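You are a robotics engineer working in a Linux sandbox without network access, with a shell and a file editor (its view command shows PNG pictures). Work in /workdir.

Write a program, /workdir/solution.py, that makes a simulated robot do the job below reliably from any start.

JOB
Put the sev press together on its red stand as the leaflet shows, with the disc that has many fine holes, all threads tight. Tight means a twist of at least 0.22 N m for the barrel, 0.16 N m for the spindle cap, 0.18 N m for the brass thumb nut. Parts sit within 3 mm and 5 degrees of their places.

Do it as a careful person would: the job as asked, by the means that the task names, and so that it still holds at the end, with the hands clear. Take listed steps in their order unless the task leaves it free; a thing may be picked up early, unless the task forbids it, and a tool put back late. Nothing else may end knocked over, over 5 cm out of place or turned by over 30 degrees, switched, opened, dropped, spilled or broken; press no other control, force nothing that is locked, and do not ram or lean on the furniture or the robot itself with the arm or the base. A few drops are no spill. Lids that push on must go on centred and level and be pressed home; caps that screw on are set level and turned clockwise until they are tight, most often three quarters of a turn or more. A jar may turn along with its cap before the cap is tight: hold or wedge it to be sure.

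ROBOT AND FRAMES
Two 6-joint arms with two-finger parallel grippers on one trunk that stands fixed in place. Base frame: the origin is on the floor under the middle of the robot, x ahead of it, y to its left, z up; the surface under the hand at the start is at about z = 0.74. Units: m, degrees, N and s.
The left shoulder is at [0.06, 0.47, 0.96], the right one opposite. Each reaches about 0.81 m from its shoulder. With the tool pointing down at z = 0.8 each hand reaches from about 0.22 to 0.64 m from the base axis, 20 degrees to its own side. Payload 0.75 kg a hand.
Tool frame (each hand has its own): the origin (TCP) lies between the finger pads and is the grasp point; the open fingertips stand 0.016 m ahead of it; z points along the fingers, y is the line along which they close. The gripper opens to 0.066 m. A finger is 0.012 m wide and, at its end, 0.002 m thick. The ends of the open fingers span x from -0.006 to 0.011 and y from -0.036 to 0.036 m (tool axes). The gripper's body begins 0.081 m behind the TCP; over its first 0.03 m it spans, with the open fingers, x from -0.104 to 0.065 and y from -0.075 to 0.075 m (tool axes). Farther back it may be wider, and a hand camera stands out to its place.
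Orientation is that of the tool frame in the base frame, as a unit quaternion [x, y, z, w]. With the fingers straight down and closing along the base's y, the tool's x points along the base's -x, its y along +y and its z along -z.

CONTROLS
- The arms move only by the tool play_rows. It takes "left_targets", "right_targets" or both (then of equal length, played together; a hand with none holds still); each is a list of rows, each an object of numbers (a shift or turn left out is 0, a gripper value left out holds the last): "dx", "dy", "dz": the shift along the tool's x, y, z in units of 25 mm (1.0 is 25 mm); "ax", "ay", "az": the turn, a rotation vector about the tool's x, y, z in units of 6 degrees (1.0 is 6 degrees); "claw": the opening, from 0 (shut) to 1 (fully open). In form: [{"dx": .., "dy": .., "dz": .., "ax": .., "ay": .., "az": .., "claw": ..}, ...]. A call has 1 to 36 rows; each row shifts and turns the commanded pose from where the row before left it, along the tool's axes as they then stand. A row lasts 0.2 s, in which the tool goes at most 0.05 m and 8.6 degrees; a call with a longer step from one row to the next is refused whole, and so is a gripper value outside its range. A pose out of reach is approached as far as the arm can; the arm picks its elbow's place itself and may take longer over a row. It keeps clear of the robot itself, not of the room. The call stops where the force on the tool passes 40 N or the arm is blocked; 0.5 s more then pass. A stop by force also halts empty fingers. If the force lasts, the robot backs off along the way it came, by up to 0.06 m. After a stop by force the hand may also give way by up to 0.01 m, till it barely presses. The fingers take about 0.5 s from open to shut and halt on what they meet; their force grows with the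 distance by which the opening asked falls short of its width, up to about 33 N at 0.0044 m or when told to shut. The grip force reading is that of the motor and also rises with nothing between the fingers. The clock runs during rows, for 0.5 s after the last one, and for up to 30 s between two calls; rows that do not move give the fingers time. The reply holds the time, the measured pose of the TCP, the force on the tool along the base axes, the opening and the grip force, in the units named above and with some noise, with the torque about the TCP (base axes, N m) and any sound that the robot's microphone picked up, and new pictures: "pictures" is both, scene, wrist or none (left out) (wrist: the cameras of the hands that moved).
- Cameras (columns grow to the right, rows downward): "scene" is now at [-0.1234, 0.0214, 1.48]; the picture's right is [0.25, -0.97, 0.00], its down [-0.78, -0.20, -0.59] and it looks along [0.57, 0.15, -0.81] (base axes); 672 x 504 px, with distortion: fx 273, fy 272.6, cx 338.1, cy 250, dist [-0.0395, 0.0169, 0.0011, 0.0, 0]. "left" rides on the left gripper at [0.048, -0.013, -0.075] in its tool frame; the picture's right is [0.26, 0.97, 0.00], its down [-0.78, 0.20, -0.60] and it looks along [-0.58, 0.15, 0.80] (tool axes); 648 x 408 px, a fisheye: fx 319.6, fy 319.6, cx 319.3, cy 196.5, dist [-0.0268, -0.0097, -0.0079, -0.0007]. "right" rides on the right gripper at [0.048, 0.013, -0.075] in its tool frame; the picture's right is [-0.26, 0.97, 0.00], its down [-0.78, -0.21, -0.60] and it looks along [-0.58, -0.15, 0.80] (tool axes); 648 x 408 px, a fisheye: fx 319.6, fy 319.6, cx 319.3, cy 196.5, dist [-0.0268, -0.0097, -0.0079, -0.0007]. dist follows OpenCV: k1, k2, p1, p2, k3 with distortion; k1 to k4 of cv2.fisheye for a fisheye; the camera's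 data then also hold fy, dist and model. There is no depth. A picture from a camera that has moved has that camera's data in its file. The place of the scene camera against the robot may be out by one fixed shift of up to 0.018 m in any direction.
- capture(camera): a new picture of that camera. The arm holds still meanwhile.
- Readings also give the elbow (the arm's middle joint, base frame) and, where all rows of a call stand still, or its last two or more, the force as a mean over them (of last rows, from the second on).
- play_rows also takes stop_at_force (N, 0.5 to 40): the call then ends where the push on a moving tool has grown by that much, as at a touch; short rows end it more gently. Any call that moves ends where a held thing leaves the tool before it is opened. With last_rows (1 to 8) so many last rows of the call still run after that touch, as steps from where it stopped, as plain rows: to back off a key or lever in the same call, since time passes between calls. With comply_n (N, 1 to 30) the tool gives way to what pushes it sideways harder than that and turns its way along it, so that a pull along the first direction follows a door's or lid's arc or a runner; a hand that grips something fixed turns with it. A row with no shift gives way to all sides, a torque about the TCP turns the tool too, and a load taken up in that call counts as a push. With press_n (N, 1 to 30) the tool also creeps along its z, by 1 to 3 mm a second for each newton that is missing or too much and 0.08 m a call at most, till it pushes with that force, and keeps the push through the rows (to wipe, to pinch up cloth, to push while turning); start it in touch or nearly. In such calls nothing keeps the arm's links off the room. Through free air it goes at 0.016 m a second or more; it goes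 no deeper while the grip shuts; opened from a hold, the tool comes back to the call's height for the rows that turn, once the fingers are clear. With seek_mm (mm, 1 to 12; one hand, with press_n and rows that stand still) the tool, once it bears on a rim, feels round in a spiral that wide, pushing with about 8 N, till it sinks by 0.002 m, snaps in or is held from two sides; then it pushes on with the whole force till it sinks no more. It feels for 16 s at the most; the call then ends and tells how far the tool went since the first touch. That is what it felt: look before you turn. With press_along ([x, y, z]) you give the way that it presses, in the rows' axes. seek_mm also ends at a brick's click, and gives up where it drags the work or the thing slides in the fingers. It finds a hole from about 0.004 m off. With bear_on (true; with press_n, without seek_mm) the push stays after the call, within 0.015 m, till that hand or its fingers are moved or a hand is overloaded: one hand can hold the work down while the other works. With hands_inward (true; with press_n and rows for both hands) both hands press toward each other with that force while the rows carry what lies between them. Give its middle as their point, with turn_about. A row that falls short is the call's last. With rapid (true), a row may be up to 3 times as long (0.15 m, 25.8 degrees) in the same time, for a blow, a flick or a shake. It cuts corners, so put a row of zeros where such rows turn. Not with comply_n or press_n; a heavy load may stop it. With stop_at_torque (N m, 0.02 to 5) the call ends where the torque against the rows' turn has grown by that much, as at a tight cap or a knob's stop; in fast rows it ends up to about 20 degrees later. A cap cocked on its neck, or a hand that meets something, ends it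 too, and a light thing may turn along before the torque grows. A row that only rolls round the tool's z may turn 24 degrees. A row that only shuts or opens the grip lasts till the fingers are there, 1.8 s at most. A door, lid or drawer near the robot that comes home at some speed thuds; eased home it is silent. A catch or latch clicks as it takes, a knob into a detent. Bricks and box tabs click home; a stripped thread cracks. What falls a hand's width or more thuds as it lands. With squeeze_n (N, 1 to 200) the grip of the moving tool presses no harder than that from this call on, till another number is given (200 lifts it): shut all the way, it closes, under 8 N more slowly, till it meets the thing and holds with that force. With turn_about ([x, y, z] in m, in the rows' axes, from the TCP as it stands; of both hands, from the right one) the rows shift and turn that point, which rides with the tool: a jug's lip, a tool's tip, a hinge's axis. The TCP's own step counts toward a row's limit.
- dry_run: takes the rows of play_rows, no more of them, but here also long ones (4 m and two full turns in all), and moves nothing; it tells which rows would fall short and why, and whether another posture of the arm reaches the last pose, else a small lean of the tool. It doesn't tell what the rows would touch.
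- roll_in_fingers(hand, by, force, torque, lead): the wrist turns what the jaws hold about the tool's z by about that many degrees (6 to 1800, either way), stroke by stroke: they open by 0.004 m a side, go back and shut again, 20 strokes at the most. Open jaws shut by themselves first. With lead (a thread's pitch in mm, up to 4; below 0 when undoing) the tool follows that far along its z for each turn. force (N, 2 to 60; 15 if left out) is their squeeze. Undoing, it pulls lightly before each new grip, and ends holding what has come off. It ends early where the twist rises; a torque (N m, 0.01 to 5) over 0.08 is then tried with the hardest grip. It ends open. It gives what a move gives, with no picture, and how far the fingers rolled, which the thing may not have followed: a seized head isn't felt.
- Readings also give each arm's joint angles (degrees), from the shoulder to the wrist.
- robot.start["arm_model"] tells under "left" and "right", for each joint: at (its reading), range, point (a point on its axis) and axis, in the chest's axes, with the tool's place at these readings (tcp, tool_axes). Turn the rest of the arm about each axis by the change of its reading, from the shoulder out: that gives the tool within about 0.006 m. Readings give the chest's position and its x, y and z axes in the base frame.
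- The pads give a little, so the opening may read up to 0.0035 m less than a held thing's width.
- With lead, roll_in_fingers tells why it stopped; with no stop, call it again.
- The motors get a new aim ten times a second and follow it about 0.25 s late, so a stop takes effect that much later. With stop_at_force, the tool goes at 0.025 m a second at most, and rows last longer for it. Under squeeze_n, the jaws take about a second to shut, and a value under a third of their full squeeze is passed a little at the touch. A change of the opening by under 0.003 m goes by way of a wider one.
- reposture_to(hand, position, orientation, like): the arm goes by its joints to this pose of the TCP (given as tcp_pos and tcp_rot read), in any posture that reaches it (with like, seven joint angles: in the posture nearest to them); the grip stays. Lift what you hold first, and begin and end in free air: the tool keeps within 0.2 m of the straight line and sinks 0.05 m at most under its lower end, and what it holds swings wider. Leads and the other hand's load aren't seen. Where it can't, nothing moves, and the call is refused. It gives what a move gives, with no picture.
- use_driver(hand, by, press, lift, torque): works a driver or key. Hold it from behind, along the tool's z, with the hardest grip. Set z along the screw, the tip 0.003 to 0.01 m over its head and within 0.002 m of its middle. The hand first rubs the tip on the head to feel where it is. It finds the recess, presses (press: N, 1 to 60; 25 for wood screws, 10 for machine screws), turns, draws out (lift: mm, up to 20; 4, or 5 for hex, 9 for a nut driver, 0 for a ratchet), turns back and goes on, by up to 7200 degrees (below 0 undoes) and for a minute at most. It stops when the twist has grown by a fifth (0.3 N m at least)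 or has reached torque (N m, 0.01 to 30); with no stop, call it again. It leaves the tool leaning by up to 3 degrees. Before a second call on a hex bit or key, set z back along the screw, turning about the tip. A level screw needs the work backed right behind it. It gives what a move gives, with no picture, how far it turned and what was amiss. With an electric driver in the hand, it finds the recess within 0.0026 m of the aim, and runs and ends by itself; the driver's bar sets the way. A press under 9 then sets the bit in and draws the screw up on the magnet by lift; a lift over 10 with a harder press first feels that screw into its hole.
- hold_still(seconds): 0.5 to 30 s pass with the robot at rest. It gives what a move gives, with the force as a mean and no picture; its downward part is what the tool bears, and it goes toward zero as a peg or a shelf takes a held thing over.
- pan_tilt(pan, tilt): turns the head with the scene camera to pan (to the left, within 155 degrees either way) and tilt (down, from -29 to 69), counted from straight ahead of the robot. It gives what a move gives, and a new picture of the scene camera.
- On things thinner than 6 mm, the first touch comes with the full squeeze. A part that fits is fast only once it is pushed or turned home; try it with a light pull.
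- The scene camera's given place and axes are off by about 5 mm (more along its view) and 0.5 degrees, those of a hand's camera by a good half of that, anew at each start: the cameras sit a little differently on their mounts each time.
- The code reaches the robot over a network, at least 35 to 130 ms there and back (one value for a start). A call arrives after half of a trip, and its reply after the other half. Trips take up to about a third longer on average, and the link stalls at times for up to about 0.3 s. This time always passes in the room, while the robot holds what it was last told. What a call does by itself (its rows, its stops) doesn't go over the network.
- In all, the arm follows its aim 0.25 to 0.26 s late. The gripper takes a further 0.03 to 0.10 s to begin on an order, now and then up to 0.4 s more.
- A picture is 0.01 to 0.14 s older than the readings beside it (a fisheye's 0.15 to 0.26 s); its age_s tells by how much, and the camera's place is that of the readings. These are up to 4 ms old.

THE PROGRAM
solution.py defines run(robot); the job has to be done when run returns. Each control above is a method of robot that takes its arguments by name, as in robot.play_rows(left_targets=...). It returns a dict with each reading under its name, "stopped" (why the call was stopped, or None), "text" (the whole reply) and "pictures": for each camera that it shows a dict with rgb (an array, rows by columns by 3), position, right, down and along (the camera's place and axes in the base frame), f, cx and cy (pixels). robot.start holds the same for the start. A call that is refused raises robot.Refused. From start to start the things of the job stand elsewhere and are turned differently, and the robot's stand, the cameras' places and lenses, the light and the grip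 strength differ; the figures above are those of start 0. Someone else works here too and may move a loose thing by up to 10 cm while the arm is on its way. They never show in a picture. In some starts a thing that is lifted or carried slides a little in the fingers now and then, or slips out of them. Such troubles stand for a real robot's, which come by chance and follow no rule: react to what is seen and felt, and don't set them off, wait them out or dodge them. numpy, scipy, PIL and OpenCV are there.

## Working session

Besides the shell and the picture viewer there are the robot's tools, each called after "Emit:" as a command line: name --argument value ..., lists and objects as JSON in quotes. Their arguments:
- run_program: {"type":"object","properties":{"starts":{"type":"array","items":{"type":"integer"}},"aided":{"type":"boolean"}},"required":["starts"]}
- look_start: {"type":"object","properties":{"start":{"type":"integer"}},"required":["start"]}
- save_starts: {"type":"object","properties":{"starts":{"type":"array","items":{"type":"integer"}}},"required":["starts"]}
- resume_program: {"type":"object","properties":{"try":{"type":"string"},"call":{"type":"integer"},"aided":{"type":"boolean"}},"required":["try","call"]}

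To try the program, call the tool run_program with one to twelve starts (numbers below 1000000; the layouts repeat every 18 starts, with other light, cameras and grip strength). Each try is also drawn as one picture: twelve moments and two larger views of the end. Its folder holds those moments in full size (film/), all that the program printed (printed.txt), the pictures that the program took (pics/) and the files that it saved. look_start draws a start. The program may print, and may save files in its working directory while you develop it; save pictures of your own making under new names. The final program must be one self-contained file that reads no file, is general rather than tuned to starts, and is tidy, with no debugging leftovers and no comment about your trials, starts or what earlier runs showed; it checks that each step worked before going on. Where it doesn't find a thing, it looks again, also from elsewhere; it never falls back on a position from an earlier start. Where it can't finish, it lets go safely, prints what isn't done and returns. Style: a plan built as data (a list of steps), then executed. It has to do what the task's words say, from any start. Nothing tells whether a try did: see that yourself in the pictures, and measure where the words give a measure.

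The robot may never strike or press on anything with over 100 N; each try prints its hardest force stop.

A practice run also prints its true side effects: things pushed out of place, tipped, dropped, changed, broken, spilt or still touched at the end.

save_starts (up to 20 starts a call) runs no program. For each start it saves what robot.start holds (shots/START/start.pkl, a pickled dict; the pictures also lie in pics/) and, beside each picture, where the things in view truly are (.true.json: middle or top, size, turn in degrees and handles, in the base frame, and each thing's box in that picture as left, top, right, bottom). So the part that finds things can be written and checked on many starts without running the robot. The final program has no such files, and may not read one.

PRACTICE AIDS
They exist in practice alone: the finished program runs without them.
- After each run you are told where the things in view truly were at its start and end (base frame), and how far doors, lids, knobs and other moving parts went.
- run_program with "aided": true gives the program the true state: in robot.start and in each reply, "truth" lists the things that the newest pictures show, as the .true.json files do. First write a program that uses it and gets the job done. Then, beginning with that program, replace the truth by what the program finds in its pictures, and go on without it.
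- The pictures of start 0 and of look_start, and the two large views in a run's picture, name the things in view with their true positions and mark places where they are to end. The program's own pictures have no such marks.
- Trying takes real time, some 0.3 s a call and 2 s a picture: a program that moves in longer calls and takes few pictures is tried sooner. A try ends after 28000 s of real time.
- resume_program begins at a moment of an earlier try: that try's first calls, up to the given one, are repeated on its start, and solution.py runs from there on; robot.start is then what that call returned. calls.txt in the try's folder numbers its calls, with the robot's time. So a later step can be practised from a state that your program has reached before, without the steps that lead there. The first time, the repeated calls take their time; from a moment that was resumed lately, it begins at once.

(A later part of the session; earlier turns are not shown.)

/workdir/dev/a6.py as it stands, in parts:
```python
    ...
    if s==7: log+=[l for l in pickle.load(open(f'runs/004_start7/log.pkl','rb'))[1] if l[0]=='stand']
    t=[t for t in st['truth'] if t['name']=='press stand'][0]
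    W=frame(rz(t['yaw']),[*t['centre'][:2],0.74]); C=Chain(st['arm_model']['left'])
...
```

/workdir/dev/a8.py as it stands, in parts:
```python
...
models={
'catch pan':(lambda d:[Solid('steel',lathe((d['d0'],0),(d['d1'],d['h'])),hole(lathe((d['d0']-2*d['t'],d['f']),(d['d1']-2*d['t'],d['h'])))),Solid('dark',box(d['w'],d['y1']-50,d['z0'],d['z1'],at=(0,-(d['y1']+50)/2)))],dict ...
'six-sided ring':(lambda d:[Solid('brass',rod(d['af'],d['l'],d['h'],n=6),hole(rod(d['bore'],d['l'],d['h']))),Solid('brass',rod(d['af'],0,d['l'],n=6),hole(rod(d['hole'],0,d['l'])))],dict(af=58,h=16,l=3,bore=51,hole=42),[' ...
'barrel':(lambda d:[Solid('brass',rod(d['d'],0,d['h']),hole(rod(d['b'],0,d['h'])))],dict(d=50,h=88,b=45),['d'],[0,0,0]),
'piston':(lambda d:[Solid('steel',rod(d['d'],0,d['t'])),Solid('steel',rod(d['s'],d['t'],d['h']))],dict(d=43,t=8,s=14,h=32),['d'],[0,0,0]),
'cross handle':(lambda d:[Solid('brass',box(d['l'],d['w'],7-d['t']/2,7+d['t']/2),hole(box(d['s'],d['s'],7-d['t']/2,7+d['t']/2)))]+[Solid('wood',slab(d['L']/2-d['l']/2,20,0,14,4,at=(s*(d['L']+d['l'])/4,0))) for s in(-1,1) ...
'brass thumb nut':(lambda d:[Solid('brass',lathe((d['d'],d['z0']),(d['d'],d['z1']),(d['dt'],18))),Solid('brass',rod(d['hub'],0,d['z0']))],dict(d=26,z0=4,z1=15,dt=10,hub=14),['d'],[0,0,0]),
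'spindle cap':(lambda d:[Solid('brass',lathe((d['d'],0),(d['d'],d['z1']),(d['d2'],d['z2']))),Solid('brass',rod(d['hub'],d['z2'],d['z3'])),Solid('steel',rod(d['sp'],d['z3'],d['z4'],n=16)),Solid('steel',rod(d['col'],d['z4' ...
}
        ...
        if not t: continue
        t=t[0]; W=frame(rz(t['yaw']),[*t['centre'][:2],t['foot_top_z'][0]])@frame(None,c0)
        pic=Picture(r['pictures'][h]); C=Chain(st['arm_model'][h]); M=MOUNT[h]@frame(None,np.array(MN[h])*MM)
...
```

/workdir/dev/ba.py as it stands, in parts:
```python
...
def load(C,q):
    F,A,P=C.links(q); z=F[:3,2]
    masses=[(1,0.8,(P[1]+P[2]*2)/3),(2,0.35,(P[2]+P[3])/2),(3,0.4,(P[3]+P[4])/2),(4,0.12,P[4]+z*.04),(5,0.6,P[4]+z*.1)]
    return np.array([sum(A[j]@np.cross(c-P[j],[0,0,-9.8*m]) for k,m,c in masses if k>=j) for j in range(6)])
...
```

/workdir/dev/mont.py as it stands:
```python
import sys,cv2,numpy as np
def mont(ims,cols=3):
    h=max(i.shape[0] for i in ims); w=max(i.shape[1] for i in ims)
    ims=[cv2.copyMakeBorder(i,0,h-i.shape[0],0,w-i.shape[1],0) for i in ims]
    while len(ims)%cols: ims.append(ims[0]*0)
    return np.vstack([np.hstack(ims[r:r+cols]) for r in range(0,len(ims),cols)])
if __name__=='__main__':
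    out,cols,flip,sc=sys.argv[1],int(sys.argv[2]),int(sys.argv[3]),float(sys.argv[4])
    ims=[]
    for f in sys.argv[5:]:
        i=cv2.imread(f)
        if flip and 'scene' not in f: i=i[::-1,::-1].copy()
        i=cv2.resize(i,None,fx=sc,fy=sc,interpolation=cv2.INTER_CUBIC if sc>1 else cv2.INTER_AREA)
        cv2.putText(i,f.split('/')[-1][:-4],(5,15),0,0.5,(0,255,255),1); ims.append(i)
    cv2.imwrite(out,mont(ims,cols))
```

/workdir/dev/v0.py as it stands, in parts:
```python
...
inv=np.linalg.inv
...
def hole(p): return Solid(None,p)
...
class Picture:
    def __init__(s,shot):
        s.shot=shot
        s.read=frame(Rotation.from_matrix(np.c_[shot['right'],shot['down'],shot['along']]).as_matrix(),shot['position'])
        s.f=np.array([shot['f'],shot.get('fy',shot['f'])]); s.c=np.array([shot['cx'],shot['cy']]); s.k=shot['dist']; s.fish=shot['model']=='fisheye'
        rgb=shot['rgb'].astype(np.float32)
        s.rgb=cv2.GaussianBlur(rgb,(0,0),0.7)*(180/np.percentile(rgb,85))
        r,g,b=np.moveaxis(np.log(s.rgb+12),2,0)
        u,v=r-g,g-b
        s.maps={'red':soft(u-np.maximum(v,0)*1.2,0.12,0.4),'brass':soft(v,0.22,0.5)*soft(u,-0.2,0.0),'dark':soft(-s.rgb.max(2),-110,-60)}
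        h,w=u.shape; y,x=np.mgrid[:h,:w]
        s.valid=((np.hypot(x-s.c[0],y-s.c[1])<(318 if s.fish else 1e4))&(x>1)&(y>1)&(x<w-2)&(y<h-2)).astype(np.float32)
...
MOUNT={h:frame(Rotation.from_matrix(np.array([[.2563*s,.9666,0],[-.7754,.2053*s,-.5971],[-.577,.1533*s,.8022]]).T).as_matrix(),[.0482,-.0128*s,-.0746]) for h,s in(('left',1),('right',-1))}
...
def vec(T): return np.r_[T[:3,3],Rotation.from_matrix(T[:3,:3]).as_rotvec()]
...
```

```bash
mkdir -p /workdir/src; cd /workdir/src; cat > 1_shapes.py <<'E'
"""Puts the sev press together on its red stand, in the order of the leaflet.

Things are found by fitting the edges of their known shapes to the pictures.
Poses are 4 x 4 matrices; shapes are written in millimetres, all else is in metres.
"""
from dataclasses import dataclass
from functools import lru_cache
from itertools import product

import cv2
import numpy as np
from numpy.linalg import inv, norm
from scipy.spatial import ConvexHull
from scipy.spatial.transform import Rotation

MM = 0.001
DEG = np.pi / 180
TABLE = 0.74
X, Y, Z = np.eye(3)


# ---------------------------------------------------------------- poses

def frame(rotation, position):
    pose = np.eye(4)
    pose[:3, :3], pose[:3, 3] = rotation, position
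    return pose


def shift(x=0.0, y=0.0, z=0.0):
    return frame(np.eye(3), (x, y, z))


def turn(axis, degrees):
    return frame(cv2.Rodrigues(axis * (degrees * DEG))[0], 0)


def nudged(pose, step):
    """The pose shifted by step[:3] and turned about its own origin by the rotation vector step[3:]."""
    return frame(cv2.Rodrigues(step[3:])[0] @ pose[:3, :3], pose[:3, 3] + step[:3])


def between(a, b):
    """The step that nudges pose a into pose b."""
    return np.r_[b[:3, 3] - a[:3, 3], Rotation.from_matrix(b[:3, :3] @ a[:3, :3].T).as_rotvec()]


def moved(pose, points):
    return points @ pose[:3, :3].T + pose[:3, 3]


def angle(a, b):
    return np.arctan2(norm(np.cross(a, b)), np.dot(a, b)) / DEG


def heading(vector):
    return np.arctan2(vector[1], vector[0]) / DEG


def lean(pose):
    return angle(pose[:3, 2], Z)


def wrapped(degrees, period=360):
    return (degrees + period / 2) % period - period / 2


def ramp(value, low, high):
    return np.clip((value - low) / (high - low), 0, 1)


DOWN = turn(Y, 180)


# ---------------------------------------------------------------- shapes

class Solid:
    """A convex body of one stuff, perhaps with a convex hole."""

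    def __init__(self, stuff, corners, hole=None):
        self.stuff = stuff
        self.hole = Solid(None, hole) if hole else None
        self.corners = np.array(corners, float) * MM
        hull = ConvexHull(self.corners)
        self.planes = hull.equations[np.unique(hull.equations.round(5), axis=0, return_index=True)[1]]
        face, corner = np.nonzero(hull.neighbors > np.arange(len(hull.simplices))[:, None])
        sides = np.stack([hull.equations[face], hull.equations[hull.neighbors[face, corner]]], 1)
        ends = np.stack([hull.simplices[face, (corner + k) % 3] for k in (1, 2)], 1)
        bend = (sides[:, 0, :3] * sides[:, 1, :3]).sum(1)
        real = bend < 0.9999
        self.sides, self.ends, self.sharp = sides[real], ends[real], bend[real] < 0.8

    def span(self, eye, rays):
        slope = rays @ self.planes[:, :3].T + 1e-15
        reach = -(self.planes[:, :3] @ eye + self.planes[:, 3]) / slope
        return np.where(slope < 0, reach, -np.inf).max(1), np.where(slope > 0, reach, np.inf).min(1)

    def depth(self, eye, rays):
        """How far each ray goes until it meets the body."""
        near, far = self.span(eye, rays)
        if self.hole:
            enters, leaves = self.hole.span(eye, rays)
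            near = np.where((enters <= near + 1e-7) & (near < leaves), leaves + 1e-6, near)
        return np.where((near < far) & (near > 0), near, np.inf)

    def distance(self, points):
        outside = (points @ self.planes[:, :3].T + self.planes[:, 3]).max(1)
        if self.hole:
            walls = self.hole.planes[np.abs(self.hole.planes[:, 2]) < 0.99]
            outside = np.maximum(outside, -(points @ walls[:, :3].T + walls[:, 3]).max(1))
        return outside

    def edges(self, eye, gap):
        """Points about gap apart on the creases and the contour, and the piece of edge at each."""
        facing = self.sides[:, :, :3] @ eye + self.sides[:, :, 3] > 0
        ends = self.ends[self.sharp | ((facing[:, 0] != facing[:, 1]) & (self.stuff is not None))]
        start = self.corners[ends[:, 0]]
        along = self.corners[ends[:, 1]] - start
        count = np.maximum(1, np.round(norm(along, axis=1) / gap)).astype(int)
        edge = np.repeat(np.arange(len(count)), count)
        index = np.arange(count.sum()) - (np.cumsum(count) - count)[edge]
        piece = along[edge] / count[edge, None]
        return start[edge] + piece * (index[:, None] + 0.5), piece


def lathe(*rings, sides=40, at=(0, 0)):
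    """Corners of a turned or many-sided body from (width across flats, height) pairs."""
    around = np.arange(sides) * 2 * np.pi / sides
    scale = 0.5 / np.cos(np.pi / sides)
    return [(at[0] + width * scale * np.cos(a), at[1] + width * scale * np.sin(a), z)
            for width, z in rings for a in around]


def rod(width, low, high, **rest):
    return lathe((width, low), (width, high), **rest)


def box(length, width, low, high, at=(0, 0)):
    return [(at[0] + x * length, at[1] + y * width, z) for x, y, z in product((-.5, .5), (-.5, .5), (low, high))]


def slab(length, width, low, high, radius, at=(0, 0)):
    """Corners of a box with rounded level edges."""
    cuts = [(2 * radius * (1 - np.cos(a)), radius * (1 - np.sin(a))) for a in np.arange(4) * 30 * DEG]
    return [corner for side, end in cuts for corner in box(length - side, width - side, low + end, high - end, at)]


@lru_cache(maxsize=None)
def fingers(opening_mm):
    blade = [*product((-1, 8.9), (0, 2), [15.6]),
             (23.85, 7.6, -60), (23.85, 35.1, -60), (-28.3, 7.6, -60), (-28.3, 12, -60)]
    knuckle = [(x, y, z) for x, z, y in rod(13.5, 6, 26, sides=20, at=(23.4, -52.7))]
    root = list(product((-16, 26), (7, 27), (-60, -90)))
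    return [Solid(stuff, (np.array(corners) + (0, opening_mm / 2, 0)) * (1, side, 1))
            for side in (-1, 1) for stuff, corners in (("finger", blade), ("finger", knuckle), ("unseen", root))]


SHAPES = {
    "stand": [Solid("red", slab(150, 132, 1.5, 8, 2)), Solid("red", box(144, 80, 60, 66), rod(44, 60, 66)),
              Solid("red", rod(68.5, 66, 72, sides=6), rod(60, 66, 72, sides=6)),
              Solid("red", box(60, 6, 8, 18, at=(0, 55))),
              *(Solid("steel", rod(14, 8, 60, sides=16, at=(x, 0))) for x in (-62, 62))],
    "pan": [Solid("steel", lathe((94.5, 0), (101, 22)), lathe((90.5, 1.6), (97, 22))),
            Solid("dark", box(17.5, 47, 13, 22, at=(0, -73.5)))],
    "ring": [Solid("brass", rod(58, 3, 16, sides=6), rod(51.5, 3, 16)),
             Solid("brass", rod(58, 0, 3, sides=6), rod(40, 0, 3))],
    "disc": [Solid("brass", rod(49, 0, 2))],
    "barrel": [Solid("brass", rod(50, 0, 88), rod(45, 0, 88))],
    "piston": [Solid("steel", rod(43, 0, 7)), Solid("steel", rod(14, 7, 32, sides=20))],
    "cap": [Solid("brass", rod(58, 0, 15.5)), Solid("brass", rod(20, 15.5, 26, sides=20)),
            Solid("steel", rod(9.5, 26, 66, sides=16)), Solid("steel", rod(17, 66, 69.5, sides=20)),
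            Solid("steel", box(8.6, 8.6, 69.5, 77)), Solid("steel", rod(5.5, 77, 87, sides=16))],
    "handle": [Solid("brass", box(67.5, 19, 3.1, 10.9), box(10, 10, 3.1, 10.9)),
               *(Solid("wood", slab(28.2, 20, 0, 14, 4, at=(x, 0))) for x in (-47.9, 47.9))],
    "nut": [Solid("brass", lathe((26, 4), (26, 14), (10, 18), sides=28)), Solid("brass", rod(14, 0, 4, sides=20))],
}

E
cat > 2_vision.py <<'E'

# ---------------------------------------------------------------- pictures

def sample(image, pixels):
    grid = pixels.reshape(len(pixels), -1, 2).astype(np.float32)
    return cv2.remap(image, grid, None, cv2.INTER_LINEAR).reshape(pixels.shape[:-1] + image.shape[2:])


def cast(scene, eye, points):
    """Depth and stuff of what is met first on the way from the eye to each point."""
    rays = (points - eye) / norm(points - eye, axis=1)[:, None]
    depths, stuffs = [np.full(len(points), 9.0)], [""]
    for shape, pose in scene:
        local_eye, local_rays = moved(inv(pose), eye), rays @ pose[:3, :3]
        depths += [solid.depth(local_eye, local_rays) for solid in shape]
        stuffs += [solid.stuff for solid in shape]
    return np.min(depths, 0), np.array(stuffs)[np.argmin(depths, 0)]


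@dataclass
class Outline:
    """The edge points of a shape that a view should show, and where it does show them."""
    points: np.ndarray
    pixels: np.ndarray
    normals: np.ndarray
    stuffs: np.ndarray
    weights: np.ndarray
    misses: np.ndarray = None
    strengths: np.ndarray = None

    def rises(self, stuff):
        """+1 where the stuff begins along the normal, -1 where it ends, else 0."""
        return (self.stuffs[1] == stuff) * 1.0 - (self.stuffs[0] == stuff)


class View:
    """A picture, the pose of its camera, and the shapes that ride in front of it."""

    def __init__(self, shot):
        self.place = frame(Rotation.from_matrix(np.c_[shot["right"], shot["down"], shot["along"]]).as_matrix(),
                           shot["position"])
        self.focal = np.array([shot["f"], shot.get("fy", shot["f"])])
        self.centre = np.array([shot["cx"], shot["cy"]])
        self.bend = shot.get("dist", [0] * 5)
        self.fisheye = shot.get("model") == "fisheye"
        self.arm, self.joints, self.riders = None, None, []
        rgb = shot["rgb"].astype(np.float32)
        self.rgb = cv2.GaussianBlur(rgb, (0, 0), 0.7) * (180 / max(float(np.percentile(rgb, 85)), 1))
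        red, green, blue = np.moveaxis(np.log(self.rgb + 12), 2, 0)
        warm, yellow = red - green, green - blue
        self.looks = {"red": ramp(warm - 1.2 * np.maximum(yellow, 0), 0.12, 0.4),
                      "brass": ramp(yellow, 0.22, 0.5) * ramp(warm, -0.2, 0),
                      "dark": ramp(-self.rgb.max(2), -110, -60),
                      "finger": -(red + green) / 3}
        rows, columns = np.indices(red.shape)
        inside = np.hypot(columns - self.centre[0], rows - self.centre[1]) < (0.995 if self.fisheye else 9) * shot["f"]
        self.valid = np.pad(inside[2:-2, 2:-2], 2).astype(np.float32)

    def project(self, points):
        x, y, z = np.moveaxis(moved(inv(self.place), points), -1, 0)
        k = self.bend
        if self.fisheye:
            radius = np.hypot(x, y) + 1e-12
            slant = np.minimum(np.arctan2(radius, z), 1.4)
            square = slant * slant
            gain = slant * (1 + square * (k[0] + square * (k[1] + square * (k[2] + square * k[3])))) / radius
            x, y = x * gain, y * gain
        else:
            x, y = x / np.maximum(z, MM), y / np.maximum(z, MM)
            square = x * x + y * y
            gain = 1 + square * (k[0] + square * (k[1] + square * k[4])) + 2 * (k[2] * y + k[3] * x)
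            x, y = x * gain + k[3] * square, y * gain + k[2] * square
        return np.stack([x, y], -1) * self.focal + self.centre

    def outline(self, shape, pose, others=(), gap=5):
        """The edges of the shape that nothing hides, gap pixels apart; None if there are hardly any."""
        eye = self.place[:3, 3]
        local_eye = moved(inv(pose), eye)
        spacing = gap * norm(local_eye - shape[0].corners.mean(0)) / self.focal[0]
        edges = [body.edges(local_eye, spacing) for solid in shape for body in (solid, solid.hole) if body]
        local, pieces = (np.vstack(column) for column in zip(*edges))
        points, pieces = moved(pose, local), pieces @ pose[:3, :3].T
        distance = norm(points - eye, axis=1)
        across = np.cross(points - eye, pieces)
        across *= (distance / self.focal[0] / norm(across, axis=1))[:, None]
        scene = [(shape, pose), *others, *((rider, self.place @ at) for rider, at in self.riders if rider is not shape)]
        probes = np.vstack([points + pixels * across for pixels in (0, -0.15, 0.15, -4, 4)])
        depth, stuff = (result.reshape(5, -1) for result in cast(scene, eye, probes))
        pixels = self.project(points)
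        tangents = self.project(points + pieces / 2) - self.project(points - pieces / 2)
        lengths = norm(tangents, axis=1) + 1e-9
        normals = tangents[:, ::-1] * (1, -1) / lengths[:, None]
        normals *= np.sign(((self.project(points + across) - pixels) * normals).sum(1))[:, None]
        border = stuff[1] != stuff[2]
        shown = (depth[0] > distance - 0.4 * MM) & (sample(self.valid, pixels) > 0.99) & (stuff != "unseen").all(0)
        if shape[0].stuff == "finger":
            shown &= border
        else:
            crease = (stuff[3] == stuff[4]) & (np.abs(depth[3] - depth[4]) < 20 * MM)
            shown &= (stuff != "finger").all(0) & (border | crease | (np.abs(depth[1] - depth[2]) > 12 * MM))
        if shown.sum() < 8:
            return None
        weights = np.minimum(lengths / gap, 1) * np.where(border, 1, 0.3)
        return Outline(local[shown], pixels[shown], normals[shown], stuff[1:3, shown], weights[shown])

    def match(self, outline, reach):
        """Looks up to reach pixels across the outline for the edges of the picture."""
        steps = np.arange(-reach - 3, reach + 3.01, 0.5)
        line = outline.pixels[:, None] + steps[:, None] * outline.normals[:, None]
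        along = outline.normals[:, None, ::-1] * (1.5, -1.5)
        colour = sum(sample(self.rgb, line + side * along) for side in (-1, 0, 1)) / 3
        valid = sample(self.valid, line)
        slope = norm(colour[:, 8:-4] - colour[:, 4:-8], axis=2) / 2 * (valid[:, 12:] * valid[:, :-12] > 0.99)
        agreement, known = np.zeros_like(slope), np.zeros((len(slope), 1))
        for stuff, look in self.looks.items():
            rises = outline.rises(stuff)[:, None]
            if rises.any():
                share = sample(look, line)
                agreement += rises * (share[:, 12:] - share[:, :-12])
                known += np.abs(rises)
        agreement = np.where(known > 0, np.clip(2 * agreement / np.maximum(known, 1), 0.1, 1), 0.5)
        peak = np.pad((slope[:, 1:-1] >= slope[:, :-2]) & (slope[:, 1:-1] > slope[:, 2:]), ((0, 0), (1, 1)))
        merit = peak * agreement * slope / (slope + 12) * np.exp(-0.5 * (steps[6:-6] / reach) ** 2)
        each, best = np.arange(len(slope)), np.clip(merit.argmax(1), 1, slope.shape[1] - 2)
        before, top, after = (slope[each, best + k] for k in (-1, 0, 1))
        fine = np.clip((before - after) / np.minimum(2 * (before - 2 * top + after), -1e-6), -0.5, 0.5)
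        outline.misses = steps[6 + best] + fine / 2
        outline.strengths = merit[each, best] * (top > 2)
        return outline

    def errors(self, outline, pose):
        """Pixels by which the shape, at this pose, lies off the edges that were matched."""
        return ((self.project(moved(pose, outline.points)) - outline.pixels) * outline.normals).sum(1) - outline.misses


def solve(errors, weights, guess, slack, tolerance):
    """Robust least squares; the unknowns are drawn toward zero as their slack tells."""
    for _ in range(4):
        error = errors(guess)
        slopes = np.stack([(errors(guess + 1e-6 * unit) - error) / 1e-6 for unit in np.eye(len(guess))], 1)
        trust = weights / (1 + (error / tolerance) ** 2) ** 2
        stiffness = slopes.T @ (slopes * trust[:, None]) + np.diag(slack ** -2.0)
        guess = guess - np.linalg.solve(stiffness, slopes.T @ (trust * error) + guess / slack ** 2)
    return guess


def slack(level_mm, height_mm, tilt, yaw):
    return np.array([level_mm * MM, level_mm * MM, height_mm * MM, tilt * DEG, tilt * DEG, yaw * DEG])


def matches(views, shape, pose, reach, others=()):
    outlines = [(view, view.outline(shape, pose, others)) for view in views]
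    return [(view, view.match(outline, reach)) for view, outline in outlines if outline]


def fit(views, shape, pose, leeway, reaches=(6, 4, 2, 2), others=()):
    """The pose near the given one at which the shape lies best on the pictures' edges."""
    step = np.zeros(6)
    for reach in reaches:
        found = matches(views, shape, nudged(pose, step), reach, others)
        if found:
            step = solve(lambda x: np.concatenate([view.errors(edges, nudged(pose, x)) for view, edges in found]),
                         np.concatenate([edges.weights * edges.strengths for _, edges in found]),
                         step, leeway, max(1, reach / 3))
    return nudged(pose, step)


def support(views, shape, pose, others=()):
    """The share of the shape's outline that lies on edges of the pictures."""
    found = [edges for _, edges in matches(views, shape, pose, 3, others)]
    hits = sum((e.weights * ramp(-np.abs(e.misses), -2, -0.8) * ramp(e.strengths, 0.03, 0.15)).sum() for e in found)
    return hits / (sum(e.weights.sum() for e in found) + 2)

E
cat > 3_arm.py <<'E'

# ---------------------------------------------------------------- arms

class Trouble(Exception):
    """A step did not work out."""


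JOINTS = [0, 1, 3, 4, 5, 6]
OPEN = 0.066


class Chain:
    """Kinematics of one arm."""

    def __init__(self, model, chest):
        self.home = np.radians(model["at"])[JOINTS]
        self.low, self.high = (np.radians(model["range"])[JOINTS] + (5 * DEG, -5 * DEG)).T
        self.low[2], self.low[4] = 24 * DEG, 24 * DEG  # keeps off the stretched elbow and the straight wrist
        self.points = moved(chest, np.array(model["point"])[JOINTS])
        axes = np.array(model["axis"])[JOINTS] @ chest[:3, :3].T
        self.axes = axes / norm(axes, axis=1)[:, None]
        self.tool = chest @ frame(Rotation.from_matrix(np.transpose(model["tool_axes"])).as_matrix(), model["tcp"])
        self.shoulder = self.points[1]
        self.length = norm(self.points[2] - self.points[1]) + norm(self.points[4] - self.points[2])
        self.wrist = moved(inv(self.tool), self.points[4])

    def links(self, joints):
        """The tool's pose, and the axis of each joint with a point on it."""
        pose, axes, points = np.eye(4), [], []
        for axis, point, change in zip(self.axes, self.points, joints - self.home):
            axes.append(pose[:3, :3] @ axis)
            points.append(moved(pose, point))
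            rotation = cv2.Rodrigues(axis * change)[0]
            pose = pose @ frame(rotation, point - rotation @ point)
        return pose @ self.tool, np.array(axes), np.array(points)

    def pose(self, joints):
        return self.links(joints)[0]

    def joints(self, goal, joints):
        """The joint angles near the given ones that bring the tool to the goal, or closest to it."""
        for _ in range(25):
            pose, axes, points = self.links(joints)
            error = between(pose, goal)
            if np.abs(error).max() < 1e-6:
                break
            slopes = np.c_[np.cross(axes, pose[:3, 3] - points), axes]
            step = np.linalg.solve(slopes @ slopes.T + 1e-6 * np.eye(6), slopes @ error)
            joints = joints + step * min(1, 0.5 / np.abs(step).max())
            joints[2] = max(joints[2], 14 * DEG)
        return joints

    def posture(self, goal):
        """The elbow-up joint angles for the goal; None if it is out of reach."""
        way = moved(goal, self.wrist) - self.shoulder
        if norm(way) > self.length * np.cos(self.low[2] / 2):
            return None
        roll = wrapped(heading(goal[:3, 1]) - 90 - heading(way))
        joints = self.joints(goal, np.radians([-heading(way), 20, 80, 0, 80, roll]))
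        joints[5] = wrapped(joints[5], 2 * np.pi)
        inside = np.all((self.low < joints) & (joints < self.high))
        return joints if inside and norm(between(self.pose(joints), goal)) < 1e-4 else None


class Arm:
    """One arm with its gripper and camera. Its poses are true ones, not those that the motors read."""

    def __init__(self, robot, readings, side):
        self.robot, self.readings, self.side = robot, readings, side
        self.sign = 1 if side == "left" else -1
        chest = frame(np.transpose(readings["chest axes"]), readings["chest position"])
        self.chain = Chain(readings["arm_model"][side], chest)
        self.read_mount = inv(self.read_pose()) @ View(readings["pictures"][side]).place
        self.mount = self.read_mount
        self.offsets = np.zeros(6)
        self.lead = np.zeros(6)
        self.load = None

    def reading(self, name):
        return self.readings[f"{self.side}_{name}"]

    def read_pose(self):
        return frame(Rotation.from_quat(self.reading("tcp_rot")).as_matrix(), self.reading("tcp_pos"))

    def read_joints(self, pose):
        return self.chain.joints(pose, np.radians(self.reading("joint angles"))[JOINTS])

    def joints(self):
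        return self.read_joints(self.read_pose()) + self.offsets

    def pose(self):
        return self.chain.pose(self.joints())

    def fingers(self):
        return fingers(round(self.reading("width") / MM, 1))

    def look(self):
        view = View(self.robot.capture(camera=self.side)["pictures"][self.side])
        view.arm, view.joints = self, self.read_joints(view.place @ inv(self.read_mount))
        view.place = self.chain.pose(view.joints + self.offsets) @ self.mount
        view.riders = [(self.fingers(), inv(self.mount))]
        if self.load:
            view.riders.append((SHAPES[self.load[0]], inv(self.mount) @ self.load[1]))
        return view

    def play(self, rows, **options):
        """Plays the rows; tells why they were stopped, if they were."""
        for first in range(0, len(rows), 36):
            self.readings.update(self.robot.play_rows(**{f"{self.side}_targets": rows[first:first + 36]}, **options))
            if self.readings["stopped"]:
                break
        return self.readings["stopped"]

    def friction(self, joints):
        """By how much each motor's aim must lead its joint to move it backward and forward."""
        stretch = norm((self.chain.links(joints)[2][4] - self.chain.shoulder)[:2])
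        back = np.array([0.15, np.interp(stretch, (0.25, 0.58), (0.7, 2.2)), 0.45, 0.2, 0.25, 0.2])
        return -back * DEG, np.array([0.15, 0.5, 0.45, 0.2, 0.25, 0.2]) * DEG

    def follow(self, path, rest=0, **options):
        """Goes through a list of joint angles, with the aim leading by the friction of each joint."""
        last = self.joints()
        aims = [last + self.lead]
        for joints in path:
            back, forward = self.friction(joints)
            change = (joints - last) / (0.1 * DEG)
            self.lead = np.where(change > 1, np.maximum(self.lead, forward),
                                 np.where(change < -1, np.minimum(self.lead, back), self.lead))
            aims.append(joints + self.lead)
            last = joints
        poses = [self.chain.pose(aim - self.offsets) for aim in aims]
        rows = [row for a, b in zip(poses, poses[1:]) for row in rows_between(a, b)]
        stopped = self.play(rows + [{"dx": 0.0}] * rest, **options)
        back, forward = self.friction(last)
        self.lead = np.zeros(6) if stopped else np.clip(aims[-1] - self.joints(), back - 0.5 * DEG, forward + 0.5 * DEG)
        return stopped

    def line(self, goal, pace):
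        """Joint angles along the straight way to the goal, pace apart."""
        start, path = self.pose(), [self.joints()]
        step = between(start, goal)
        count = int(max(norm(step[:3]) / pace, norm(step[3:]) / (6 * DEG))) + 1
        for k in range(count):
            path.append(self.chain.joints(nudged(start, step * (k + 1) / count), path[-1]))
        return path[1:]

    def slide(self, goal, pace=0.015, **options):
        return self.follow(self.line(goal, pace), **options)

    def swing(self, start, goal):
        """Joint angles on the way from one posture to another, eased at both ends."""
        count = int(np.max(np.abs(goal - start) / np.radians([3, 3, 4, 5, 5, 6]))) + 2
        return [start + (goal - start) * (1 - np.cos(np.pi * k / count)) / 2 for k in range(1, count + 1)]

    def settle(self, goal, tolerance, tries=8):
        """Corrects until the fingertips are within the tolerance sideways and twice that in height."""
        for _ in range(tries):
            error = between(self.pose(), goal)
            if norm(error[:3] * (1, 1, 0.5)) < tolerance and norm(error[3:]) < 1.0 * DEG:
                return True
            self.slide(goal)
        return False

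    def grip(self, opening, **options):
        self.play([{"claw": float(np.clip(opening / OPEN, 0, 1))}, {"dx": 0.0}], **options)


def rows_between(a, b):
    """Rows for play_rows that take the aim from pose a to pose b."""
    step = between(np.eye(4), inv(a) @ b)
    if norm(step[:3]) > 0.048 or norm(step[3:]) > 8.4 * DEG:
        middle = nudged(a, between(a, b) / 2)
        return rows_between(a, middle) + rows_between(middle, b)
    values = np.r_[step[:3] / 0.025, step[3:] / (6 * DEG)]
    return [dict(zip(("dx", "dy", "dz", "ax", "ay", "az"), values.tolist()))]

E
cd /workdir; python3 - <<'E'
import pickle,numpy as np,sys
sys.path.insert(0,'dev')
from v0 import *
for s in range(0,18,2):
    d=pickle.load(open(f'shots/{s}/start.pkl','rb'))
    for h in MOUNT:
        M=inv(frame(Rotation.from_quat(d[h+'_tcp_rot']).as_matrix(),d[h+'_tcp_pos']))@Picture(d['pictures'][h]).read
        v=vec(inv(MOUNT[h])@M); print(s,h,(v[:3]*1e3).round(2),np.degrees(v[3:]).round(2),end=' | ')
    print()
E
```

```text
0 left [-0.11  0.1  -0.09] [-0.01  0.04  0.1 ] | 0 right [-0.02 -0.16  0.37] [-0.02  0.05  0.1 ] | 
2 left [ 0.32  0.08 -0.49] [-0.11 -0.07  0.11] | 2 right [ 0.42 -0.19 -0.01] [-0.07 -0.01  0.06] | 
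4 left [-0.24  0.34  0.05] [-0.03 -0.04  0.08] | 4 right [-0.38 -0.    0.22] [0.06 0.01 0.12] | 
6 left [ 0.21 -0.18 -0.41] [-0.01  0.03 -0.01] | 6 right [-0.06 -0.43 -0.12] [-0.06 -0.02  0.04] | 
8 left [0.43 0.14 0.05] [-0.15  0.01 -0.02] | 8 right [ 0.35  0.18 -0.01] [0.01 0.06 0.07] | 
10 left [-0.18  0.62 -0.04] [-0.06  0.09  0.12] | 10 right [ 0.13 -0.23  0.14] [0.02 0.03 0.06] | 
12 left [-0.37  0.1  -0.12] [-0.04 -0.08 -0.03] | 12 right [-0.3   0.06  0.93] [-0.1   0.06 -0.05] | 
14 left [-0.06 -0.25 -0.24] [-0.03  0.01  0.03] | 14 right [-0.19 -0.46  0.07] [ 0.02 -0.02  0.06] | 
16 left [-0.2  -0.17 -0.12] [-0.01  0.07  0.01] | 16 right [ 0.07 -0.45 -0.24] [-0.08  0.05 -0.02] | 
```

```bash
cd /workdir; python3 - <<'E'
import pickle,numpy as np,sys
sys.path.insert(0,'dev')
from v0 import *
for f in ('005_start5','005_start7','005_start10','004_start7'):
    st,log=pickle.load(open(f'runs/{f}/log.pkl','rb'))
    for h in MOUNT:
        V=np.array([vec(inv(MOUNT[h])@inv(frame(Rotation.from_quat(d[h+'_tcp_rot']).as_matrix(),d[h+'_tcp_pos']))@frame(Rotation.from_matrix(np.c_[r['pictures'][h]['right'],r['pictures'][h]['down'],r['pictures'][h]['along']]).as_matrix(),r['pictures'][h]['position'])) for t,c,r,d in log if c==h])*np.r_[[1e3]*3,[57.3]*3]
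        print(f,h,len(V),V.mean(0).round(2),V.std(0).round(2))
E
```

```text
005_start5 left 49 [ 0.16  0.21 -0.11  0.09  0.01 -0.05] [0.2  0.22 0.23 0.05 0.07 0.05]
005_start5 right 5 [ 0.18 -0.19  0.29  0.11 -0.01 -0.08] [0.12 0.13 0.12 0.02 0.04 0.04]
005_start7 left 49 [ 0.3   0.21 -0.15 -0.04 -0.03  0.01] [0.22 0.25 0.2  0.06 0.08 0.05]
005_start7 right 5 [ 0.07 -0.1   0.19 -0.08  0.06  0.03] [0.17 0.15 0.2  0.02 0.03 0.05]
005_start10 left 49 [ 0.01  0.28 -0.    0.04  0.04  0.03] [0.34 0.22 0.22 0.07 0.06 0.06]
005_start10 right 5 [-0.24 -0.25  0.42  0.07  0.06  0.12] [0.18 0.09 0.21 0.06 0.03 0.02]
004_start7 left 27 [ 0.29  0.16 -0.14 -0.09 -0.01 -0.02] [0.39 0.34 0.35 0.12 0.1  0.12]
004_start7 right 18 [ 0.04 -0.25  0.28 -0.13  0.02 -0.07] [0.26 0.53 0.59 0.13 0.1  0.09]
```

```bash
cd /workdir; ls runs/004_start7/pics | head -70 | tr '\n' ' ' | cut -c1-300; python3 - <<'E'
import pickle
st,log=pickle.load(open('runs/004_start7/log.pkl','rb'))
print([(i,l[0][:6],l[1][0]) for i,l in enumerate(log)])
E
python3 dev/mont.py pics/m.png 3 1 1 shots/1/pics/000_left.png shots/1/pics/000_right.png shots/1/pics/000_scene.png shots/13/pics/000_left.png shots/13/pics/000_right.png shots/13/pics/000_scene.png
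```

```text
000_left.json 000_left.png 000_right.json 000_right.png 000_scene.json 000_scene.png 003_left.json 003_left.png 006_left.json 006_left.png 008_left.json 008_left.png 010_left.json 010_left.png 012_left.json 012_left.png 014_left.json 014_left.png 017_left.json 017_left.png 019_left.json 019_left.png
[(0, 'leaf', 'l'), (1, 'leaf', 'l'), (2, 'leaf', 'l'), (3, 'leaf', 'l'), (4, 'leaf', 'l'), (5, 'leaf', 'l'), (6, 'leaf', 'l'), (7, 'leaf', 'l'), (8, 'leaf', 'l'), (9, 'leaf', 'l'), (10, 'stand', 'l'), (11, 'stand', 'l'), (12, 'stand', 'l'), (13, 'stand', 'l'), (14, 'stand', 'l'), (15, 'stand', 'l'), (16, 'catch ', 'l'), (17, 'catch ', 'l'), (18, 'catch ', 'l'), (19, 'catch ', 'l'), (20, 'fine-h', 'l'), (21, 'fine-h', 'l'), (22, 'fine-h', 'l'), (23, 'fine-h', 'l'), (24, 'barrel', 'l'), (25, 'barrel', 'l'), (26, 'barrel', 'l'), (27, 'six-si', 'r'), (28, 'six-si', 'r'), (29, 'six-si', 'r'), (30, 'cross ', 'r'), (31, 'cross ', 'r'), (32, 'cross ', 'r'), (33, 'cross ', 'r'), (34, 'brass ', 'r'), (35, 'brass ', 'r'), (36, 'brass ', 'r'), (37, 'brass ', 'r'), (38, 'piston', 'r'), (39, 'piston', 'r'), (40, 'piston', 'r'), (41, 'piston', 'r'), (42, 'spindl', 'r'), (43, 'spindl', 'r'), (44, 'spindl', 'r'), (45, '', 's')]
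```

View /workdir/pics/m.png

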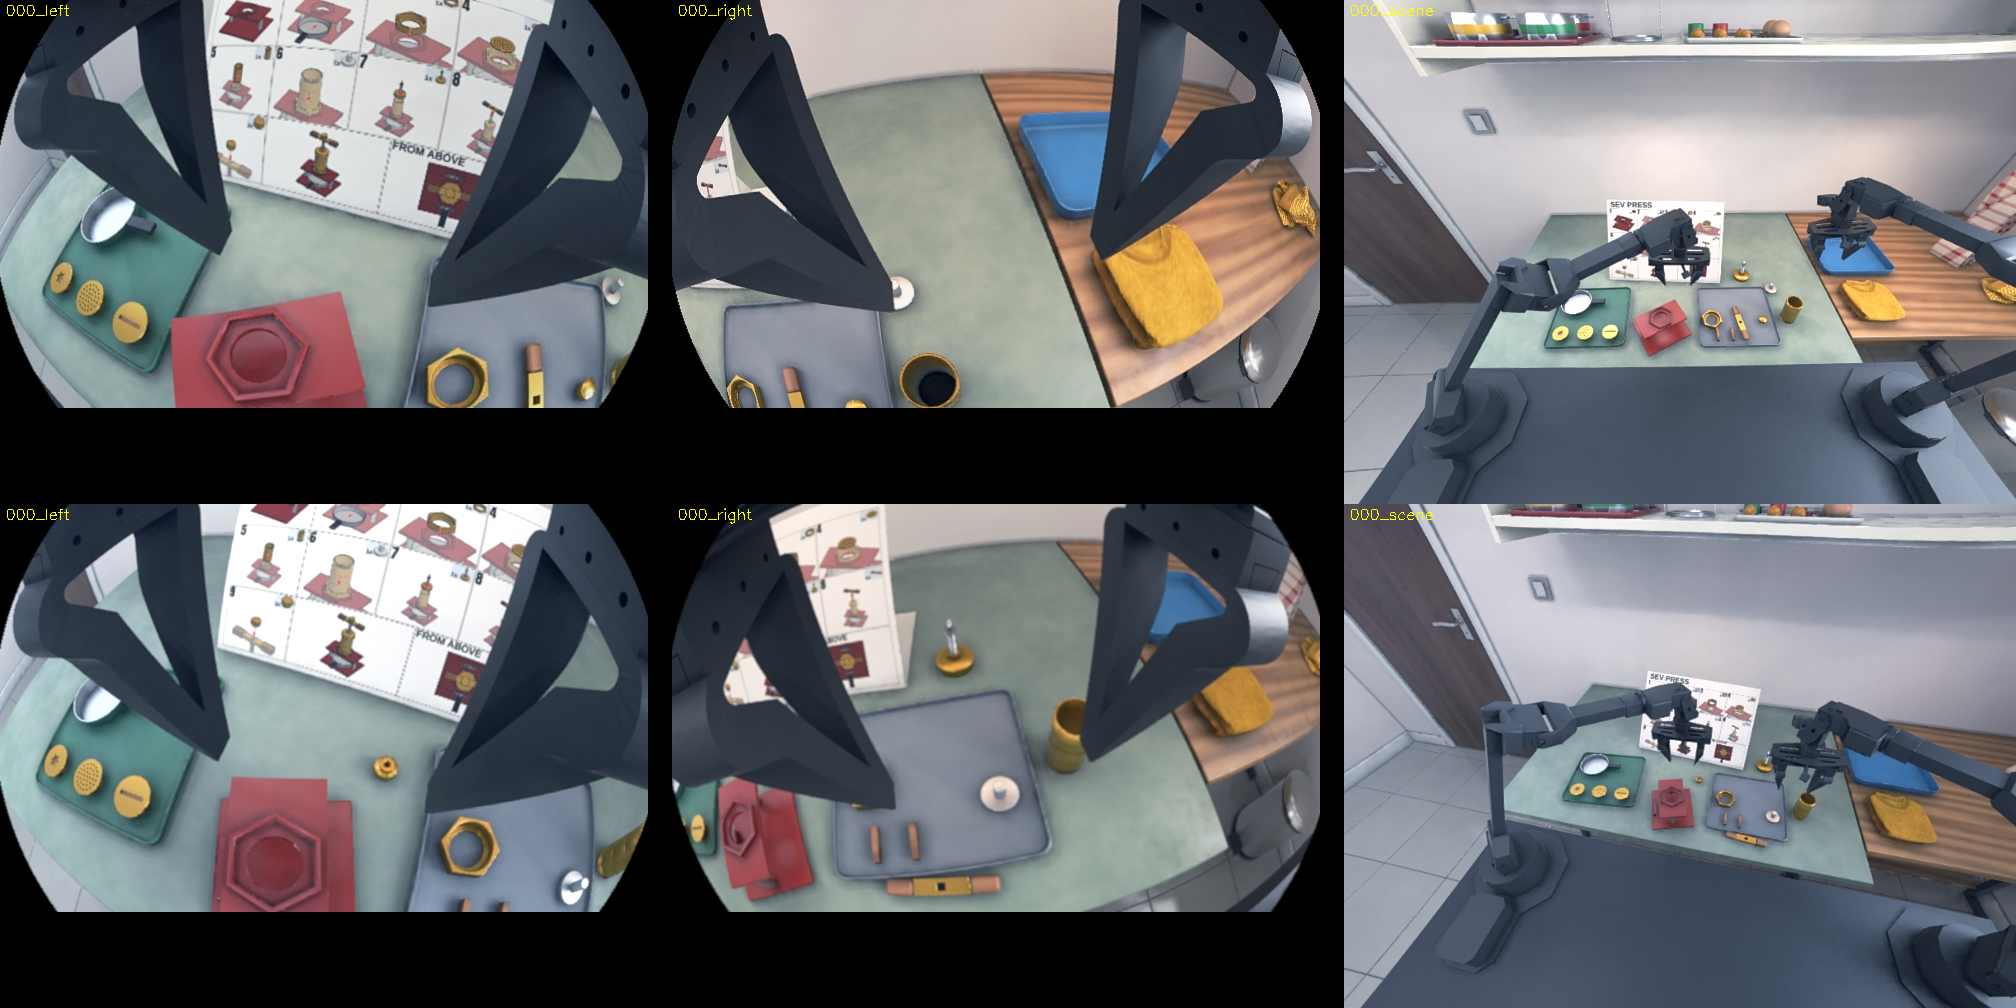

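```bash
cd /workdir/src; python3 - <<'E'
s=open('2_vision.py').read()
s=s.replace('''        self.valid = np.pad(inside[2:-2, 2:-2], 2).astype(np.float32)
''','''        self.valid = np.pad(inside[2:-2, 2:-2], 2).astype(np.float32)
''')
s=s.replace('''

def solve(errors''','''
    @lru_cache(maxsize=12)
    def free(self):
        """Mask of the pixels that show the room rather than the hand or its load."""
        mask = self.valid.copy()
        for shape, at in self.riders:
            for solid in shape:
                rim = self.project(moved(self.place @ at, solid.edges(inv(at)[:3, 3], 10 * MM)[0]))
                cv2.fillConvexPoly(mask, cv2.convexHull(rim.astype(np.int32)), 0)
        return cv2.erode(mask, np.ones((5, 5)))

    @lru_cache(maxsize=12)
    def cues(self, blur):
        """Blurred maps of the edges' direction and of where each colour begins."""
        dx, dy = (cv2.Sobel(self.rgb, -1, *order, scale=0.125) for order in ((1, 0), (0, 1)))
        xx, yy, xy = (dx * dx).sum(2), (dy * dy).sum(2), (dx * dy).sum(2)
        energy = xx + yy + max(25, 10 * np.median(xx + yy))
        maps = [(xx - yy) / energy / 3, 2 * xy / energy / 3]
        maps += [cv2.Sobel(self.looks[stuff], -1, *order, scale=0.125) for stuff in COLOURS for order in ((1, 0), (0, 1))]
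        maps = [cv2.GaussianBlur(layer * self.free(), (0, 0), blur) * (2.5 * (blur ** 2 + 2) ** 0.5) for layer in maps]
        return dict(zip(("edge", *COLOURS), map(np.dstack, zip(maps[::2], maps[1::2]))))

    def scan(self, shape, pose, shifts, step):
        """How well the shape suits the picture at each of many shifts, which lie step apart."""
        blur = 0.5 * step * self.focal[0] / norm(pose[:3, 3] - self.place[:3, 3])
        outline = self.outline(shape, pose, alone=True)
        if not outline:
            return np.zeros(len(shifts))
        total = np.cumsum(outline.weights)
        some = np.searchsorted(total, (np.arange(60) + 0.5) / 60 * total[-1])
        pixels = self.project(moved(pose, outline.points[some]) + shifts[:, None])
        x, y = outline.normals[some].T
        merit = 0
        for name, cue in self.cues(2 ** max(0, round(np.log2(blur)))).items():
            wanted = np.c_[x * x - y * y, 2 * x * y] if name == "edge" else np.c_[x, y] * outline.rises(name)[some, None]
            if wanted.any():
                merit = merit + np.einsum("spc,pc->s", sample(cue, pixels), wanted) / len(some)
        return merit


def solve(errors''')
s=s.replace('''    def outline(self, shape, pose, others=(), gap=5):
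        """The edges of the shape that nothing hides, gap pixels apart; None if there are hardly any."""
        eye = self.place[:3, 3]''','''    def outline(self, shape, pose, others=(), alone=False):
        """The edges of the shape that nothing hides; None if there are hardly any."""
        eye, gap = self.place[:3, 3], 5''')
s=s.replace('''        scene = [(shape, pose), *others, *((rider, self.place @ at) for rider, at in self.riders if rider is not shape)]
''','''        scene = [(shape, pose), *others]
        scene += [(rider, self.place @ at) for rider, at in self.riders if rider is not shape and not alone]
''')
s=s.replace('''def sample(image''','''COLOURS = ("red", "brass", "dark")


def sample(image''')
s+='''
def candidates(views, shape, poses, radius, step, count):
    """The likeliest poses of the shape within the radius of any of the given ones."""
    side = np.arange(-round(radius / step), round(radius / step) + 1) * step
    shifts = np.array(list(product(side, side, [0])))
    peaks = []
    for pose in poses:
        merit = np.mean([view.scan(shape, pose, shifts, step) for view in views(pose)], axis=0)
        peaks.append((merit.max(), shift(*shifts[merit.argmax()]) @ pose))
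    chosen = []
    for _, pose in sorted(peaks, key=lambda peak: -peak[0]):
        if len(chosen) < count and all(np.abs(between(pose, other) / slack(6, 3, 18, 18)).max() > 1 for other in chosen):
            chosen.append(pose)
    return chosen

'''
open('2_vision.py','w').write(s)
E
cd /workdir; cat > dev/L.py <<'E'
"""dev: load the sources as one module"""
import glob,sys,types,pickle,json,time
sys.path.insert(0,'/workdir/dev')
for _f in sorted(glob.glob('/workdir/src/[0-9]_*.py')): exec(compile(open(_f).read(),_f,'exec'))
from mont import mont
np.set_printoptions(precision=4, suppress=True, linewidth=200)
exec(open('/workdir/dev/common.py').read())
E
cat > dev/common.py <<'E'
NAMES={'stand':'press stand','pan':'catch pan','ring':'six-sided ring','disc':'fine-holed disc','barrel':'barrel','piston':'piston','cap':'spindle cap','handle':'cross handle','nut':'brass thumb nut','leaflet':'leaflet','grey tray':'grey tray','green tray':'green tray','slit':'slit disc','star':'star disc'}
def tpose(truth,k):
    t=[t for t in truth if t['name']==NAMES[k]]
    if not t: return None
    t=t[0]; P=shift(*t['centre'][:2],t['foot_top_z'][0])@turn(Z,t['yaw'])
    if k=='pan': P=P@shift(y=.0235)
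    return P
def draw(view,items,sc=2,crop=None,text=None,others=()):
    im=cv2.resize(np.clip(view.rgb,0,255).astype(np.uint8)[:,:,::-1],None,fx=sc,fy=sc,interpolation=cv2.INTER_CUBIC)
    C=[]
    for shape,pose in items:
        o=view.outline(shape,pose,others)
        if not o: C.append(view.project(pose[:3,3])[None]); continue
        view.match(o,3); C.append(o.pixels)
        for p,off,w in zip(o.pixels,o.misses,o.strengths):
            cv2.circle(im,tuple((((p+.5)*sc-.5)*16).astype(int)),14,(0,255,0) if abs(off)<1 and w>0.03 else (255,0,255),-1,cv2.LINE_AA,4)
    if crop:
        c=C[0]; c=(c.min(0)+c.max(0))/2*sc
        im=cv2.getRectSubPix(im,crop,tuple(map(float,np.clip(c.round(),0,np.array(im.shape[1::-1])-1))))
    im=im[::-1,::-1].copy() if view.fisheye else im
    if text: cv2.putText(im,text,(3,13),0,0.45,(0,0,0),3); cv2.putText(im,text,(3,13),0,0.45,(0,255,255),1)
    return im
def ps(P): return 'None' if P is None else '(%.1f %.1f %.1f y%.1f l%.1f)'%(*(P[:3,3]*1e3),heading(P[:3,0]),lean(P))
def ds(a,b):
    if a is None or b is None: return 'None'
    e=between(a,b); return '[%.1f %.1f %.1f | %.1f %.1f %.1f]'%(*(e[:3]*1e3),*(e[3:]/DEG))
E
cat > dev/b1.py <<'E'
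from L import *
ims=[]
for s in range(18):
    d=pickle.load(open(f'shots/{s}/start.pkl','rb')); tr=json.load(open(f'shots/{s}/pics/000_scene.true.json'))
    tr=tr if isinstance(tr,list) else tr[[k for k in tr if isinstance(tr[k],list)][0]]
    v=View(d['pictures']['scene']); t=time.time()
    poses=[shift(x,y,TABLE)@turn(Z,a) for x in (.35,.53) for y in np.arange(-.3,.61,.18) for a in range(0,180,15)]
    c=candidates(lambda p:[v],SHAPES['stand'],poses,.1,.01,4)
    f=[fit([v],SHAPES['stand'],p,slack(10,2,.5,10),(4,2,2)) for p in c]; sc=[support([v],SHAPES['stand'],p) for p in f]
    print(s,ds(tpose(tr,'stand'),f[0]),np.round(sc,2),round(time.time()-t,1))
    if s in (1,9,17,7):
        lf=[Solid('paper',[(x,y,z) for x in(-210,210) for y,z in((-96,0),(38,265),(-92,0))])]
        tray=[Solid('tray',box(250,230,0,16),box(240,220,4,16))]
        ims.append(draw(v,[(SHAPES['stand'],f[0]),(lf,tpose(tr,'leaflet')),(tray,tpose(tr,'grey tray'))],3,(900,800)))
cv2.imwrite('pics/m.png',mont(ims,2))
E
python3 dev/b1.py
```

```text
0 [-10.5 -3.2 0.0 | -0.0 -0.0 0.1] [0.88 0.88 0.38 0.39] 0.9
1 [1.5 -7.6 -0.0 | -0.0 0.0 179.9] [0.82 0.56 0.42 0.34] 0.9
2 [-9.7 10.1 -0.1 | 0.0 -0.1 179.6] [0.76 0.43 0.53 0.34] 0.8
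3 [-3.5 1.2 -0.4 | 0.1 0.1 179.5] [0.82 0.35 0.4  0.66] 0.8
4 [-2.7 4.0 0.6 | 0.0 -0.1 -0.2] [0.73 0.58 0.31 0.36] 0.8
5 [-16.2 -19.1 -0.9 | 0.1 -0.1 179.5] [0.75 0.55 0.43 0.35] 0.8
6 [-4.4 -9.3 -0.4 | -0.0 -0.1 -179.2] [0.79 0.44 0.79 0.33] 0.9
7 [-9.0 -6.9 -0.7 | 0.1 -0.1 179.9] [0.77 0.77 0.33 0.29] 0.9
8 [3.8 -7.7 0.0 | -0.0 0.0 179.5] [0.83 0.83 0.43 0.39] 0.8
9 [-11.3 15.8 -0.7 | -0.1 -0.0 -179.3] [0.85 0.46 0.49 0.42] 0.8
10 [-1.5 -13.3 0.4 | -0.0 -0.0 0.3] [0.83 0.42 0.45 0.3 ] 0.8
11 [7.6 6.6 -0.7 | -0.0 -0.0 179.7] [0.74 0.31 0.48 0.31] 0.9
12 [-24.1 1.3 -0.7 | 0.0 -0.0 179.9] [0.79 0.6  0.41 0.42] 0.8
13 [-4.7 -10.2 -0.5 | 0.0 0.1 0.3] [0.83 0.54 0.83 0.53] 0.8
14 [-13.2 3.0 -0.4 | 0.1 -0.0 179.1] [0.83 0.83 0.4  0.32] 0.8
15 [2.8 -5.3 0.2 | -0.0 -0.0 0.6] [0.86 0.83 0.53 0.43] 0.7
16 [-14.9 7.9 -0.3 | -0.0 -0.1 -179.2] [0.86 0.46 0.25 0.32] 0.8
17 [3.7 16.2 0.6 | 0.0 -0.1 -0.6] [0.78 0.46 0.36 0.32] 0.8
```

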